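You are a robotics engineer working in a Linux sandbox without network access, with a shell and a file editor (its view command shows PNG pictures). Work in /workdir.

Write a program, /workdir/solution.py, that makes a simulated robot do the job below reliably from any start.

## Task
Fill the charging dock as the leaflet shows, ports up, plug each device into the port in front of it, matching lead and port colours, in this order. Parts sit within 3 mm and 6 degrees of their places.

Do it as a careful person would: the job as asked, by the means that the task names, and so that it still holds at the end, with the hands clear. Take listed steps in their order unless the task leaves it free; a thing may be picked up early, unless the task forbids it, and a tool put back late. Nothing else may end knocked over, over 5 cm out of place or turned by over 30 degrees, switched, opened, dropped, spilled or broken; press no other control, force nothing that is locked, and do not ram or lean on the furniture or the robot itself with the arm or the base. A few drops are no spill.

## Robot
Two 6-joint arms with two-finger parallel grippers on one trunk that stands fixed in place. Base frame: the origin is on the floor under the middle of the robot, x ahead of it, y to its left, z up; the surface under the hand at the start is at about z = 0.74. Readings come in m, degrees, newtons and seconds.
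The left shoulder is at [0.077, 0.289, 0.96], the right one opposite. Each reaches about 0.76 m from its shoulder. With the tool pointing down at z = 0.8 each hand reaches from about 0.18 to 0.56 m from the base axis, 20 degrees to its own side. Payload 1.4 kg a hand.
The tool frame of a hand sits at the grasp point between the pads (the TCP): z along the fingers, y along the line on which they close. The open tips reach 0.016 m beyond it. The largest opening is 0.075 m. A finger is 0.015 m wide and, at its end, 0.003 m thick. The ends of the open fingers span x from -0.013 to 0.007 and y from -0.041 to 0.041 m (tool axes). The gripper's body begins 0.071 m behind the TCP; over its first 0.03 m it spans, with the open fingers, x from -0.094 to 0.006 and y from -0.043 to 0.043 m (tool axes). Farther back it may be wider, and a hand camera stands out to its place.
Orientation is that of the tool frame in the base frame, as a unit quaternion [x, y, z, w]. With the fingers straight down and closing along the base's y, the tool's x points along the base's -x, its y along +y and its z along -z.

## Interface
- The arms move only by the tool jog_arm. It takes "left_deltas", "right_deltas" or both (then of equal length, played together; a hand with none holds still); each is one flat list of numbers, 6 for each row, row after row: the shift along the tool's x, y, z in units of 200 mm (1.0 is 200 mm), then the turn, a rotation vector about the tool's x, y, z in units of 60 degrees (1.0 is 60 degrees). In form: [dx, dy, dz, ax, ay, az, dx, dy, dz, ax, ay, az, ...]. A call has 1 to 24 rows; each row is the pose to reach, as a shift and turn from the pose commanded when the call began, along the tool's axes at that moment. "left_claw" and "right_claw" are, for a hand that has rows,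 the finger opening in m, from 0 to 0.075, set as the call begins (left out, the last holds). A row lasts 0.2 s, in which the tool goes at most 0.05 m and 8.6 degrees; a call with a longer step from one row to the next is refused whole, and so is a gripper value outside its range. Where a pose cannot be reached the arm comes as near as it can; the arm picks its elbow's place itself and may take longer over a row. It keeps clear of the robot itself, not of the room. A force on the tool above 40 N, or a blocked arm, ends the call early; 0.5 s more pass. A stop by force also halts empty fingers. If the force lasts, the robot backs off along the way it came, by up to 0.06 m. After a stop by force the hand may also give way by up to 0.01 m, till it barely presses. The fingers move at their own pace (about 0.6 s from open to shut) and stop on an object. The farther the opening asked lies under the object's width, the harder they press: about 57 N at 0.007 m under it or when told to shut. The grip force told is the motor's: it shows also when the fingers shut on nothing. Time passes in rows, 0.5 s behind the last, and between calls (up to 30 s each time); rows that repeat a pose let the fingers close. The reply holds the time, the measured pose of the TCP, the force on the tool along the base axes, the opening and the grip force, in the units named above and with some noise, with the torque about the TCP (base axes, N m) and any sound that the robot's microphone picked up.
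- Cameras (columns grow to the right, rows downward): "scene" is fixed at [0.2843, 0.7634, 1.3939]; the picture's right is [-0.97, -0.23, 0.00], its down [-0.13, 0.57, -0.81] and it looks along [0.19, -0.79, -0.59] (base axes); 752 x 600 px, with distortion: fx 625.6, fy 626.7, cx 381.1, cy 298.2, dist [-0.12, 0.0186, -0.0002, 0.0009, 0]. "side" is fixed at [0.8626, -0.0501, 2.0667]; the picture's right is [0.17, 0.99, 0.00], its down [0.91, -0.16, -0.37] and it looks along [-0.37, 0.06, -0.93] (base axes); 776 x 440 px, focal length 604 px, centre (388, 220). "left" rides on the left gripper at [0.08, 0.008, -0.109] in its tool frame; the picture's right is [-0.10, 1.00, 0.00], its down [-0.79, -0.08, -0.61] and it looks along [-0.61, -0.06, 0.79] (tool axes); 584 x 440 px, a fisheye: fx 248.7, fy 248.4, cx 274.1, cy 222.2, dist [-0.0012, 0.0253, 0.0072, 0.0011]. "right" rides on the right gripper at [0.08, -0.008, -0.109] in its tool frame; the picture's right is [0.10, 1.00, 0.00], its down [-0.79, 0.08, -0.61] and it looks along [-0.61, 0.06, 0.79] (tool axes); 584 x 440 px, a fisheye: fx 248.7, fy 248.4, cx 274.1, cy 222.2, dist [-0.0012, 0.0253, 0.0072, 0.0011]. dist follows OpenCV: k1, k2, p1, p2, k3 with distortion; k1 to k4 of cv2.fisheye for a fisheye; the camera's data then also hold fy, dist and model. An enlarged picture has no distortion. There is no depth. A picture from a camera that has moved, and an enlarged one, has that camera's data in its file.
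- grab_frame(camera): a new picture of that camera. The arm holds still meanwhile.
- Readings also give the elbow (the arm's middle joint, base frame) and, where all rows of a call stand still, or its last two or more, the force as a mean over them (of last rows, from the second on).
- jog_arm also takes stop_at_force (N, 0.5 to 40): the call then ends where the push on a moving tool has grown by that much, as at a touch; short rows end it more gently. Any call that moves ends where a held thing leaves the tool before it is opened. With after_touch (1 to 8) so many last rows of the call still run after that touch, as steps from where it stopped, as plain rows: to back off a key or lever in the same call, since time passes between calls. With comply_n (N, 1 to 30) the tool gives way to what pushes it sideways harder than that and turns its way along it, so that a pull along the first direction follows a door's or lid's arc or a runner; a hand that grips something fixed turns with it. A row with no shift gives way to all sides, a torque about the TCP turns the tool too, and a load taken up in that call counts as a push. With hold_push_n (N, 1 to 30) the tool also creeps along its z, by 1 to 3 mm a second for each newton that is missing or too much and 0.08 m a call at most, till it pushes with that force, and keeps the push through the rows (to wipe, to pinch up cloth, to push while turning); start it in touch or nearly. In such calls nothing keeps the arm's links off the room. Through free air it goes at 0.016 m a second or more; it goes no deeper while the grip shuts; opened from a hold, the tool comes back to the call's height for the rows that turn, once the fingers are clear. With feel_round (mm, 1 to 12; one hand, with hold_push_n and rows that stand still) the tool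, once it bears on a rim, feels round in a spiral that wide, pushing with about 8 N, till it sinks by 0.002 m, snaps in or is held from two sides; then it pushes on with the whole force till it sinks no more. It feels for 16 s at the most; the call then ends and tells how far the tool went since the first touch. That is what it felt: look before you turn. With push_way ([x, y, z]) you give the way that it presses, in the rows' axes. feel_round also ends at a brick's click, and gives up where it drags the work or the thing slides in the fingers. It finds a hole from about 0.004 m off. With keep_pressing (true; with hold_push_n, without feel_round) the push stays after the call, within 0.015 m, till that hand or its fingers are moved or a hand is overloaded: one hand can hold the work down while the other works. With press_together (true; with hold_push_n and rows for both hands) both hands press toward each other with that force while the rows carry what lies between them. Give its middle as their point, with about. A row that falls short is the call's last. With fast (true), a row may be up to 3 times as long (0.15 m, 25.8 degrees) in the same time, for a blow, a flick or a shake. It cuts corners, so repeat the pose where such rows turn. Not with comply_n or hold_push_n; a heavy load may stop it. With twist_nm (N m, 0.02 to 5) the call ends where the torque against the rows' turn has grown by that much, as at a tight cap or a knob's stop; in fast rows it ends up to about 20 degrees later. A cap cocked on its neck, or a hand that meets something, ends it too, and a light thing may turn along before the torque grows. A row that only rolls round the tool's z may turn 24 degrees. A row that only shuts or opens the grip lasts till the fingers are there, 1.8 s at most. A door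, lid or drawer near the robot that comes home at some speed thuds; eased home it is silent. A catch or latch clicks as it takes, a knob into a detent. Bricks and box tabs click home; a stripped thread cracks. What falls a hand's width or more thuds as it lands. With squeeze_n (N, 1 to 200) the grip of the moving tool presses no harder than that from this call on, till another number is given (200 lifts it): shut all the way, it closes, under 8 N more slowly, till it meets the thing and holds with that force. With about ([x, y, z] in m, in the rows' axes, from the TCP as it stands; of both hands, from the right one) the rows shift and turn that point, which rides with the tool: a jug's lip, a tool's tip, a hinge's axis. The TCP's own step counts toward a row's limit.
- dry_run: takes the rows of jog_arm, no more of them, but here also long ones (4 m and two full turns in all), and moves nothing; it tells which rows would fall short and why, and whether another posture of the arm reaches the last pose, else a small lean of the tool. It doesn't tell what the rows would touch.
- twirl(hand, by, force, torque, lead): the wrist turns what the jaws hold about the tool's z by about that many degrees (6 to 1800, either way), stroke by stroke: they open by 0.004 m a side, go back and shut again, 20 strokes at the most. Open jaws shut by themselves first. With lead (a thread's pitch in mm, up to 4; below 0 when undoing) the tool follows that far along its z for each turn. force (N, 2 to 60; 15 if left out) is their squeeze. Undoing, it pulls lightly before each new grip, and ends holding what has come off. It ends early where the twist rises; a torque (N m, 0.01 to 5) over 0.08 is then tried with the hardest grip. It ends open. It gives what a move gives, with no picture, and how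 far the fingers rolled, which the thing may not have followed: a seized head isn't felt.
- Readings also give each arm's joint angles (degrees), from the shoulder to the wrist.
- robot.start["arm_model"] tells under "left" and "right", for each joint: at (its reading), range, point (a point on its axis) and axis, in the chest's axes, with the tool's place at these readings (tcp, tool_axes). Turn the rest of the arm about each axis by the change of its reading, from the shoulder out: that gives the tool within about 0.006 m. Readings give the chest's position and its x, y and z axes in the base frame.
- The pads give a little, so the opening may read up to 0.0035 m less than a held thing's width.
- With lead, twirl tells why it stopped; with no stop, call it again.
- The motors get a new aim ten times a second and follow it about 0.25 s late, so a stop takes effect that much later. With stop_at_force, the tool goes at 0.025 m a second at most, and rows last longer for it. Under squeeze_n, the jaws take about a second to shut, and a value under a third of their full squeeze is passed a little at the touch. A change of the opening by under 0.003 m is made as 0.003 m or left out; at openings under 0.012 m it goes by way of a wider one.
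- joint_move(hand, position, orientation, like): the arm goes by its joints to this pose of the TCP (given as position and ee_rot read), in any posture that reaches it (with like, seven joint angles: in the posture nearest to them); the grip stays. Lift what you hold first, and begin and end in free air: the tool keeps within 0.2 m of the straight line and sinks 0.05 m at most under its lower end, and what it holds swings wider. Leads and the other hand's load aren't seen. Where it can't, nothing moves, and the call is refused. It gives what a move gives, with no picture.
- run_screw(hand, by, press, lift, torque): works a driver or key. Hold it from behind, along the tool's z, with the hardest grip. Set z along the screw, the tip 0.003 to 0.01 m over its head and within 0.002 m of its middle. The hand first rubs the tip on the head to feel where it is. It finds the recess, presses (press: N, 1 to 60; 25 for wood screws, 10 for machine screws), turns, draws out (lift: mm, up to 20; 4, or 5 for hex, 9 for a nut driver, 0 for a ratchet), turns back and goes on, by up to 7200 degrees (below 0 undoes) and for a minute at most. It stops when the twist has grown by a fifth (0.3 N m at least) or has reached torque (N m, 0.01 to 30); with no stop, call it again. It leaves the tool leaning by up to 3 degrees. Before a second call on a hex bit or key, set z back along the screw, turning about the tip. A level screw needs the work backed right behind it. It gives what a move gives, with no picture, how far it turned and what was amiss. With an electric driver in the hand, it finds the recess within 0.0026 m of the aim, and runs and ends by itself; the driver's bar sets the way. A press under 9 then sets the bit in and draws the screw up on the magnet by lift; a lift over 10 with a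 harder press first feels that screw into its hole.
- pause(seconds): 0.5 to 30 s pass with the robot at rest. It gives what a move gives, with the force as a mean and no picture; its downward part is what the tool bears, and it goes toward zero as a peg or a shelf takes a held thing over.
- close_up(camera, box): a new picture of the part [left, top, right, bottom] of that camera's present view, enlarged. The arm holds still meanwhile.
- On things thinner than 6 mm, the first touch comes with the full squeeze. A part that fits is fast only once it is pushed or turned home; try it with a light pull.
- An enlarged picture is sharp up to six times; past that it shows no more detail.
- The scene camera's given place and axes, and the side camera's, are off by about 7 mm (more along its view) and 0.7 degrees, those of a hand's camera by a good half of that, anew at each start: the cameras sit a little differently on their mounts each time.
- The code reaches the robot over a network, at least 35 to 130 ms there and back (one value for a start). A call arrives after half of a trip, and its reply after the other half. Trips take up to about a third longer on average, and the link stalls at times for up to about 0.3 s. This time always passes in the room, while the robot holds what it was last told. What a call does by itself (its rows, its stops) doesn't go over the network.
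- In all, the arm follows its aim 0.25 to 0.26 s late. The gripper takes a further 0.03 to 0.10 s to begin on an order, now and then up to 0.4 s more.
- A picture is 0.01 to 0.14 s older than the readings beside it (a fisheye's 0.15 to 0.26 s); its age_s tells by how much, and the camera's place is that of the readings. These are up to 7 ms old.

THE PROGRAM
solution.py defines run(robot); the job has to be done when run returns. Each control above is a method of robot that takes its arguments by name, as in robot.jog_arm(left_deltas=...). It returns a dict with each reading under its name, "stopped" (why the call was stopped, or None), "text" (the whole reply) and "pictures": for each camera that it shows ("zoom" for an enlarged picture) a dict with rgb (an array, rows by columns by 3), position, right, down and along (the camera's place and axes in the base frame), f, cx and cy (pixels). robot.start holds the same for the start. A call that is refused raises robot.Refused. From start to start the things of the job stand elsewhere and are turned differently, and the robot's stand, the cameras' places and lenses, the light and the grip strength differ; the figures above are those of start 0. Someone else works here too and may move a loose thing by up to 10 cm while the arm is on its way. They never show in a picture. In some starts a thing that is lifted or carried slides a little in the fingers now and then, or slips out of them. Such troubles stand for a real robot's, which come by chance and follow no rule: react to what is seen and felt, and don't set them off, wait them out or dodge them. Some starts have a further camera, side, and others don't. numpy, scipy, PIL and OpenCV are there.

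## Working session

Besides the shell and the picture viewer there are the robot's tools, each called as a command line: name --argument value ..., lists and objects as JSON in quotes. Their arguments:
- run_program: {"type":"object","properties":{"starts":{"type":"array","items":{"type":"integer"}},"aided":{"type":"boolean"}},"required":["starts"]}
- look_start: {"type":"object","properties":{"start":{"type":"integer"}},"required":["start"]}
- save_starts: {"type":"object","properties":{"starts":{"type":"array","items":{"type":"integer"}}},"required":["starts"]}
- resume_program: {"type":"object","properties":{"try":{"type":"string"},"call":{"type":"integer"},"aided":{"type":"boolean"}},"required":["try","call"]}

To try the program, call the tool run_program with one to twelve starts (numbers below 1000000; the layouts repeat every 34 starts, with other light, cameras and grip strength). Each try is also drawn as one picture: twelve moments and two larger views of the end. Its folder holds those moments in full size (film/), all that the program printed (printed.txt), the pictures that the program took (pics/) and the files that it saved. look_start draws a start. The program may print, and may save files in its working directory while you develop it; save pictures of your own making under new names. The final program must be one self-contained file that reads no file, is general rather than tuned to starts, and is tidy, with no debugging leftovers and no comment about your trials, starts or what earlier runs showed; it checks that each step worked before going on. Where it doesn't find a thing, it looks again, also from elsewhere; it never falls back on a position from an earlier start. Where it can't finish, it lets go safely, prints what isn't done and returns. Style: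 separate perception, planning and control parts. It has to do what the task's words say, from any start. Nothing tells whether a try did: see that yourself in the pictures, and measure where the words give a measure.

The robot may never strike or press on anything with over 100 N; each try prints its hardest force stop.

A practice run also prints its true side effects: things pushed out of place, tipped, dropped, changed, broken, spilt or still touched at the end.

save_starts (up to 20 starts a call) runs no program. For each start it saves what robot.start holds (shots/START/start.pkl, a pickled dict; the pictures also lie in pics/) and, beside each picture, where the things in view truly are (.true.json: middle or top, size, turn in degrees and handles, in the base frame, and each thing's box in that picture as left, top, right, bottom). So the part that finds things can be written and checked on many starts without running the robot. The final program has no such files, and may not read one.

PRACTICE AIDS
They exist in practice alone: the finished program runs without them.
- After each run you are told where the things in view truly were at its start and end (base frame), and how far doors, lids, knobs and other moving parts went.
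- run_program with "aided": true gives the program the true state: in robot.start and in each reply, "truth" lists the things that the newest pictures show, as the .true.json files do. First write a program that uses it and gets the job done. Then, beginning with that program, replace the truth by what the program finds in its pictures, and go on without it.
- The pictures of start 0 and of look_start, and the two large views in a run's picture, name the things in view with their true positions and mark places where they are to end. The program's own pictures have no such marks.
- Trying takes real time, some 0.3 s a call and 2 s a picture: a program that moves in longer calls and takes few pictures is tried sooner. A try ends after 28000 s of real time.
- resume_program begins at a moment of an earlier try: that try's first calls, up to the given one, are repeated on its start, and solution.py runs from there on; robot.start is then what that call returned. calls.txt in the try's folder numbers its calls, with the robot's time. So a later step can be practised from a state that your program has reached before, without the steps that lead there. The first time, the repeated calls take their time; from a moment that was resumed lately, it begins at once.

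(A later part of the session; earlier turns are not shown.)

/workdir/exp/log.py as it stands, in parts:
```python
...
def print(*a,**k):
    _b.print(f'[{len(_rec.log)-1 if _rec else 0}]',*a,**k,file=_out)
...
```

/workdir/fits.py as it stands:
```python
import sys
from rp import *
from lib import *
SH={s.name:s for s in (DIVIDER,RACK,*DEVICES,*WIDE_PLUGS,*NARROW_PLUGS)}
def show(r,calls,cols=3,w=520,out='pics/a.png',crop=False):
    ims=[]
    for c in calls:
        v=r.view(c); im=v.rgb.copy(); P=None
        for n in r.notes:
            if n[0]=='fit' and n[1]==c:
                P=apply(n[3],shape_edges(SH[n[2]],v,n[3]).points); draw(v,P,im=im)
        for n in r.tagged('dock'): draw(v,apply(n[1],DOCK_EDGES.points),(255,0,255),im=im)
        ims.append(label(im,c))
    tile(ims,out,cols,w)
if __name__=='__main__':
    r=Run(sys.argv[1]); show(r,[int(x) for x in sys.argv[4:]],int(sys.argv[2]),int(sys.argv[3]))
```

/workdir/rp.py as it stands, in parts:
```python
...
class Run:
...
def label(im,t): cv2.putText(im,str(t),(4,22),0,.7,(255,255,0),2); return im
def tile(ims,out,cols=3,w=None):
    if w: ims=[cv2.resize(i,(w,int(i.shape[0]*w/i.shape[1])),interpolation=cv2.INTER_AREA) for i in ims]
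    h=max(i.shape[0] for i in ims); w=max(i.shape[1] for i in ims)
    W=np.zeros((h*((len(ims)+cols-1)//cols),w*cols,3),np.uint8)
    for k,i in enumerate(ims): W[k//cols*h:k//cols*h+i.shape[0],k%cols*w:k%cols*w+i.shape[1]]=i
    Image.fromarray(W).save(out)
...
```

```bash
cd /workdir && python3 - <<'E'
from rp import *
ims=[]
for d in ('008_start11','008_start32'):
    for f in sorted(glob.glob(f'runs/{d}/film/*'))[4:12:1][::1][2:]:
        ims.append(label(np.array(Image.open(f).convert('RGB')),d[4:]+' '+f.split('/')[-1][:-4]))
tile(ims,'pics/a.png',4,420)
E
grep -v "sight\|anchor" runs/008_start11/out.txt | tail -32 | cut -c1-170
```

```text
[6] seat 0.96 [-3.27  1.34 -1.61  0.16  0.32 -0.43]
[26] wide white plug [ 1.42  0.29 -6.28  1.25 -1.44  0.16] 0.4368231046931408
[30] narrow white plug [ 1.4   1.33 -9.46 -0.06  0.29 -1.28] 0.6748971193415638
[34] narrow red plug [ 3.73  0.44 -2.79  0.06  0.2  -0.73] 0.6259541984732825
[38] wide red plug [-0.28  0.78 -2.94 -1.19  0.99  1.37] 0.35294117647058826
[38] slack 33.75419277233 29.081138560050604 [-0.01]
[44] hover [ 0.23 -0.79 -0.97  1.64 -0.55 -0.32] 0.7931034482758621 [ 0.37 -0.22  0.74]
[44] tip height -10.89650867439107
[48] force [4.8 0.1 2.8]
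[50] width 0.0161
[51] gripped [ 1.38  2.51  0.52  0.4  -2.92  0.55] 0.6125 [14.54  0.26  0.48  0.27 -3.04 -0.06]
[55] lifted [ 3.87  0.1  -0.2   0.07 -4.76 -0.  ] 0.6 [18.42  0.35  0.49  0.34 -7.81 -0.07]
[65] over [-3.85 -0.14  0.45  0.02  5.31 -0.11] 0.8536585365853658 [14.55  0.22  0.41  0.37 -2.5  -0.16]
[65] dock [-1.18  0.47  0.7  -0.02 -0.01  0.08] 0.7823529411764706 plug-port [-1.8  -1.36  5.05 -0.08  5.18 -0.21]
[68] over [-0.29 -0.03 -0.01 -0.08  0.86 -0.04] 0.8170731707317073 [14.25  0.19  0.38  0.29 -1.64 -0.2 ]
[68] dock [-1.26  0.09  0.43 -0.05  0.02 -0.01] 0.7771428571428571 plug-port [-0.25 -0.33  2.97  0.09  0.88  0.01]
[72] over [-0.08 -0.01 -0.02 -0.07  0.38 -0.03] 0.7951807228915663 [14.18  0.18  0.36  0.23 -1.25 -0.22]
[72] dock [-1.55  0.59  0.23 -0.06  0.02  0.04] 0.7828571428571428 plug-port [ 0.83  0.79  2.92  0.21  0.05 -0.28]
[73] push 0 [ 1.06 -1.49  0.05 -0.22 -0.29  0.12] [-1.1 -1.3  2. ] 0
[74] push 3 [ 1.33 -1.12 -1.34 -0.12 -0.4   0.18] [0.3 0.5 1.8] 0
[75] push 6 [ 1.63 -1.55 -2.9  -0.27 -0.55 -0.02] [-1.5  0.   4.6] 0
[76] pushed [ 2.38 -0.    0.14  0.04 -4.62 -0.27] 0.7283950617283951 [16.55  0.17  0.56  0.26 -5.87 -0.5 ]
[77] push 9 [ 2.18 -1.77 -4.11 -0.42 -0.97 -0.22] [-1.2  0.9  4.8] 0
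[78] push 12 [ 2.42 -1.95 -5.23 -0.83 -1.39 -0.16] [-7.4 -6.6  7.9] 0
[79] push 15 [ 2.43 -1.8  -6.36 -0.99 -1.75 -0.1 ] [-8.2 -6.3 11.5] 0
[80] pushed [  1.47  -0.11   2.28   0.29 -20.93  -0.31] 0.37662337662337664 [ 15.6    0.05   2.68   0.48 -22.18  -0.57]
[81] push 18 [ 2.44 -2.13 -7.92 -1.19 -1.91 -0.19] [-9.8 -5.1 13.9] 0
[82] push 21 [ 2.93 -2.4  -8.61 -1.14 -2.43 -0.28] [-11.7  -3.   15.5] 0
[83] push 24 [  2.75  -2.42 -11.81  -1.55  -2.43  -0.23] [-11.7  -4.6  14.7] 0
[84] push 27 [  3.12  -2.58 -12.68  -1.65  -2.53  -0.28] [-14.4  -7.7  19.9] 0
[85] pushed [-0.45  0.   -1.08  1.08 -0.56 -0.05] 0.29411764705882354 [13.75  0.19 -0.73  1.3  -1.82 -0.27]
[87] [-0.6 -1.1  0.3]
```

View /workdir/pics/a.png

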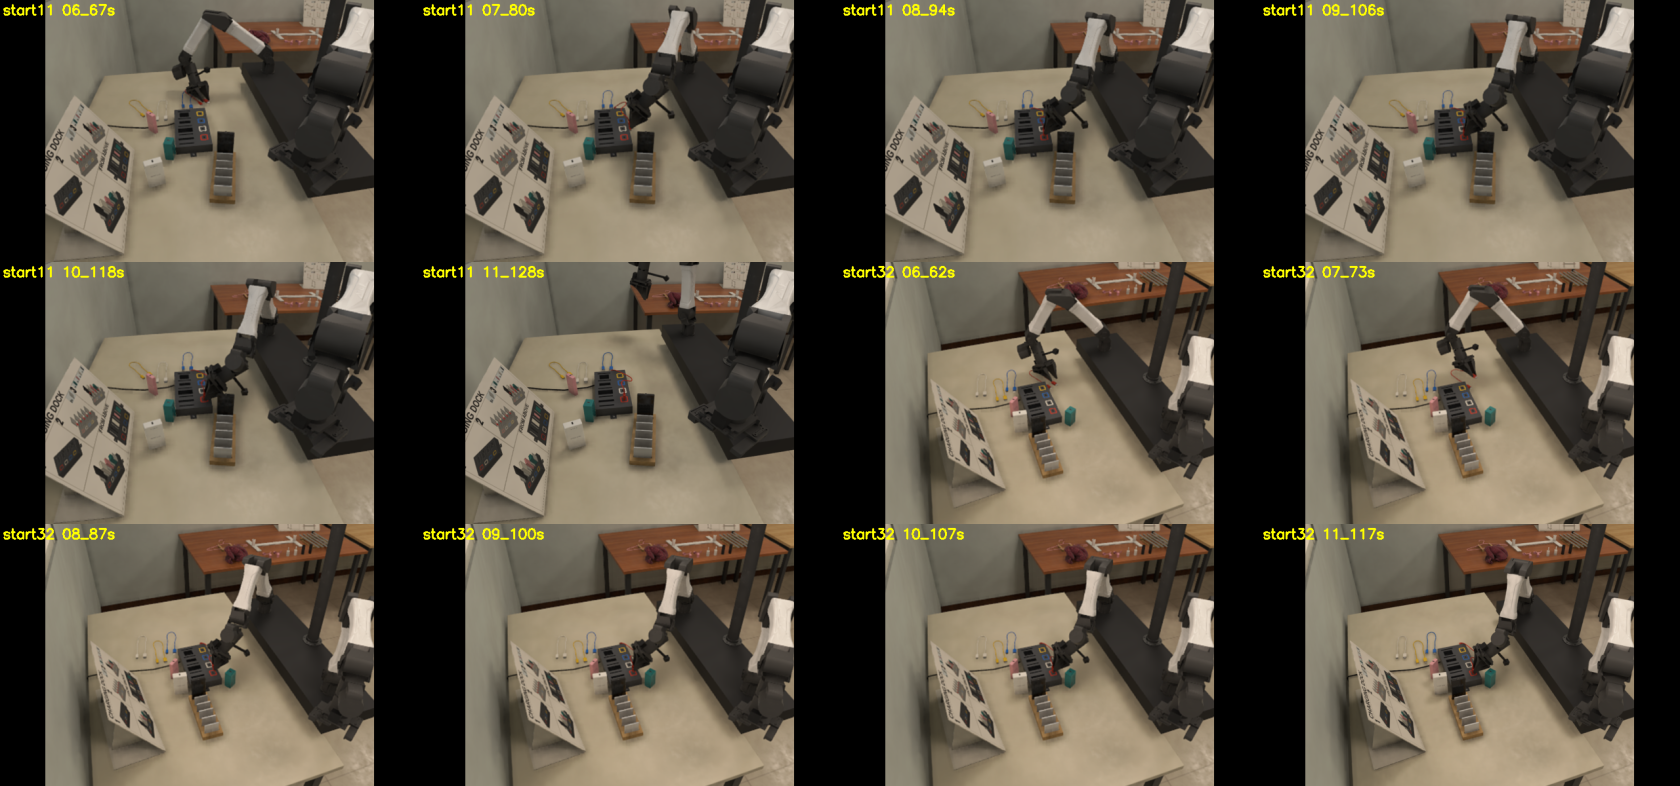

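```bash
cd /workdir && python3 - <<'E'
from rp import *
ims=[]
for d in ('008_start11','008_start29','008_start32'):
    fs=sorted(glob.glob(f'runs/{d}/pics/*.png'),key=lambda f:int(f.split('/')[-1].split('_')[0]))
    print([f.split('/')[-1] for f in fs[-14:]])
    for f in fs[-4:]:
        ims.append(label(np.array(Image.open(f).convert('RGB')),d[4:]+' '+f.split('/')[-1][:-4]))
tile(ims,'pics/a.png',4,400)
E
grep -v "sight\|anchor" runs/008_start29/out.txt | tail -14 | cut -c1-150;grep -v "sight\|anchor" runs/008_start32/out.txt | tail -14 | cut -c1-150
```

```text
['067_zoom.png', '072_zoom.png', '073_zoom.png', '079_zoom.png', '083_zoom.png', '088_zoom.png', '092_zoom.png', '097_zoom.png', '103_zoom.png', '108_zoom.png', '109_zoom.png', '110_zoom.png', '114_zoom.png', '115_zoom.png']
['065_zoom.png', '070_zoom.png', '071_zoom.png', '078_zoom.png', '082_zoom.png', '087_zoom.png', '091_zoom.png', '096_zoom.png', '102_zoom.png', '107_zoom.png', '108_zoom.png', '109_zoom.png', '111_zoom.png', '112_zoom.png']
['047_zoom.png', '052_zoom.png', '058_zoom.png', '060_zoom.png', '063_zoom.png', '064_zoom.png', '065_zoom.png', '070_zoom.png', '071_zoom.png', '077_zoom.png', '082_zoom.png', '087_zoom.png', '092_zoom.png', '096_zoom.png']
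[71] push 0 [-0.87 -0.56 -0.17 -0.08 -0.1  -0.  ] [-2.  -1.7  0.6] 0
[72] push 3 [-0.03 -0.77 -2.25 -0.   -0.31 -0.22] [0.6 0.6 2.1] 0
[73] push 6 [ 1.46 -1.39 -2.86 -0.26 -0.66 -0.19] [-2.3 -1.5  6.1] 0
[74] pushed [ 0.  0.  0.  0. -0. -0.] 0.0 [ 20.61  -0.15   0.33  -0.24 -13.19  -0.88]
[75] push 9 [ 1.69 -1.35 -3.49 -0.41 -1.03 -0.12] [-4.4 -1.2 11.7] 0
[76] push 12 [ 2.37 -1.22 -4.25 -0.55 -1.17 -0.05] [-6.5 -2.7 14. ] 0
[77] push 15 [ 2.6  -1.28 -4.98 -0.7  -1.54  0.02] [-9.  -2.1 21.3] 0
[78] pushed [ 0. -0.  0. -0.  0.  0.] 0.0 [ 20.61  -0.15   0.33  -0.24 -13.19  -0.88]
[79] push 18 [ 4.35 -0.86 -5.31 -0.74 -1.99  0.12] [-12.6  -4.1  24.7] 0
[80] push 21 [ 5.67 -0.25 -5.95 -0.78 -2.39  0.23] [-11.7  -2.   26.9] 0
[81] push 24 [ 7.84  0.66 -6.56 -0.7  -2.9   0.02] [-13.3  -2.9  28.7] 0
[82] push 27 [ 8.53  0.68 -9.14 -0.77 -3.01 -0.13] [-12.9  -3.   28.6] 0
[83] pushed [ 0.  0. -0. -0.  0.  0.] 0.0 [ 20.61  -0.15   0.33  -0.24 -13.19  -0.88]
[85] [-3.4 -0.1  7. ]
[79] pushed [ 0.09 -0.04 -0.   -0.21  0.62 -0.28] 0.7283950617283951 [13.81  0.11  0.81 -0.31 -0.08 -0.77]
[80] push 18 [  1.81  -0.59 -11.09  -1.    -1.58  -0.06] [-12.1  -3.4  13.5] 0
[81] push 21 [  2.3   -1.09 -11.85  -1.    -1.74  -0.05] [-14.1  -3.   18.9] 0
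[82] push 24 [  2.53  -1.04 -12.47  -1.    -2.15  -0.31] [-18.9  -6.4  23. ] 0
Traceback (most recent call last):
  File "solution.py", line 1118, in run
    try: _run(_rec)
         ~~~~^^^^^^
  File "solution.py", line 1085, in run
    a.play(shifted(shifted(port,(0,0,-d*MM))@inverse(I),np.array([(.5,.5,.001),(-.5,-.5,.0005),(0,0,0)])*[MM,MM,1]))
    ~~~~~~^^^^^^^^^^^^^^^^^^^^^^^^^^^^^^^^^^^^^^^^^^^^^^^^^^^^^^^^^^^^^^^^^^^^^^^^^^^^^^^^^^^^^^^^^^^^^^^^^^^^^^^^^^
  File "solution.py", line 944, in play
    raise Setback(f"the {self.name} arm was stopped: {reply['stopped'] or 'out of reach'}")
<run_path>.Setback: the right arm was stopped: stopped in row 3 (right hand): the force on the tool passed its limit at 41 N (the readings are from af
```

View /workdir/pics/a.png

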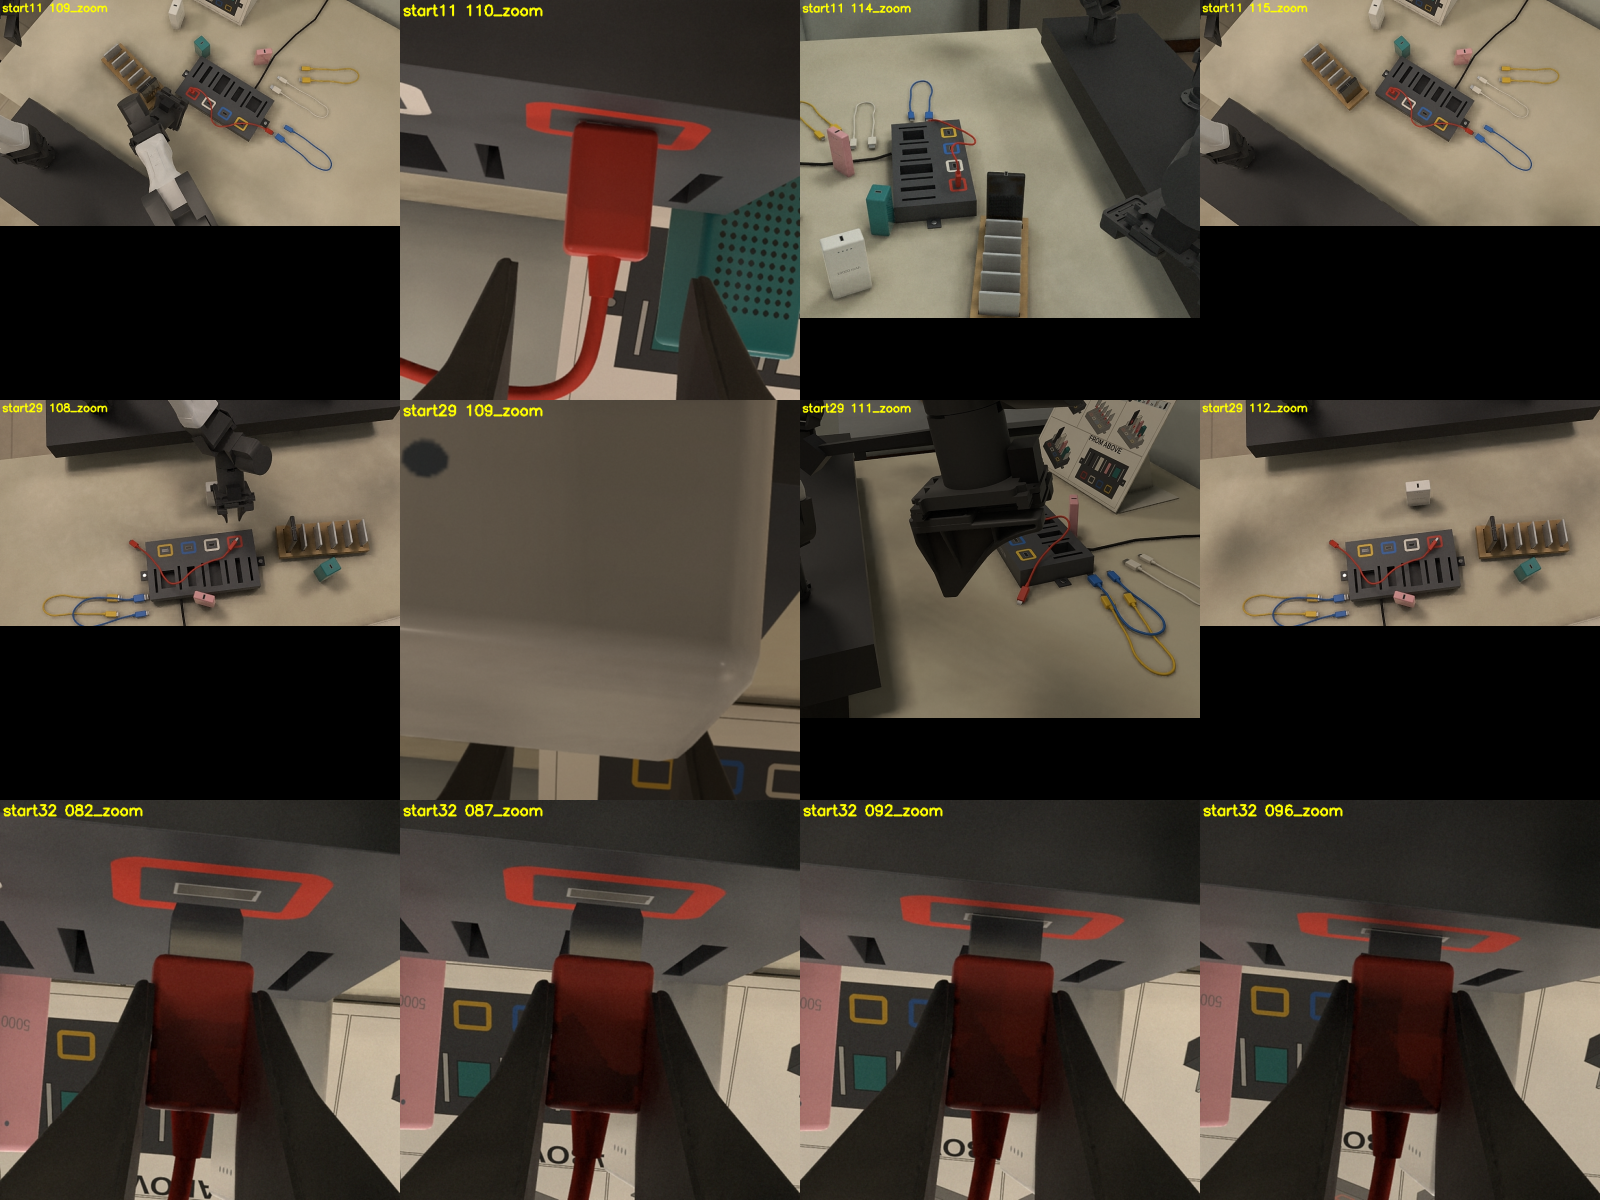

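```bash
cd /workdir && grep -B4 -m1 SETBACK runs/017_start6/out.txt | cut -c1-130; grep -B7 -m1 SETBACK runs/017_start8/out.txt | cut -c1-130; python3 - <<'E'
from fits import *
ims=[]
for s in (6,8):
    r=Run(f'017_start{s}')
    c=int([l for l in open(r.d+'/out.txt') if 'SETBACK' in l][0].split(']')[0][1:])
    show(r,[c],1,520); ims.append(np.array(Image.open('pics/a.png')))
tile(ims,'pics/a.png',2)
E
```

```text
[148]   measure divider 0.83 45 1.0 [ 0.03  0.19  0.02  0.37 -0.33 -0.21]
[148] PICK divider 10.2 right [ 96.98 -10.     0.  ] 0.016
[152]    anchor 0.9 26 [-1.7   0.42 -0.34  0.02 -0.03  0.08]
[152]   measure divider 0.0 0 0.0 [-0.  0.  0. -0. -0. -0.]
[152] SETBACK the divider is not where it was
[201]    anchor 0.9 198 [-0.84 -0.34  0.25 -0.03 -0.05 -0.07]
[201]   gauge divider 1 0.78 39 0.14 [ 0.05 -0.25 -0.09 -0.18 -0.02  0.02]
[201]   align [-0.35 -0.1  -0.79 -0.23  0.07  0.15]
[202]   tap [0. 0.] [-1.05  0.42 -7.7  -0.12  0.1   0.1 ] [ 3.7 -1.7 -0.2]
[203]   down [-1.06 -0.15  0.29 -0.96 -0.32  0.22] [ 5.2 -0.9  5.3]
[207]    anchor 0.85 191 [0.82 1.17 0.14 0.06 0.03 0.12]
[207]   measure divider 0.69 48 0.33 [-0.28 -0.12 -0.26 -1.48 -0.42  0.25]
[207] SETBACK the divider is not where it was
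```

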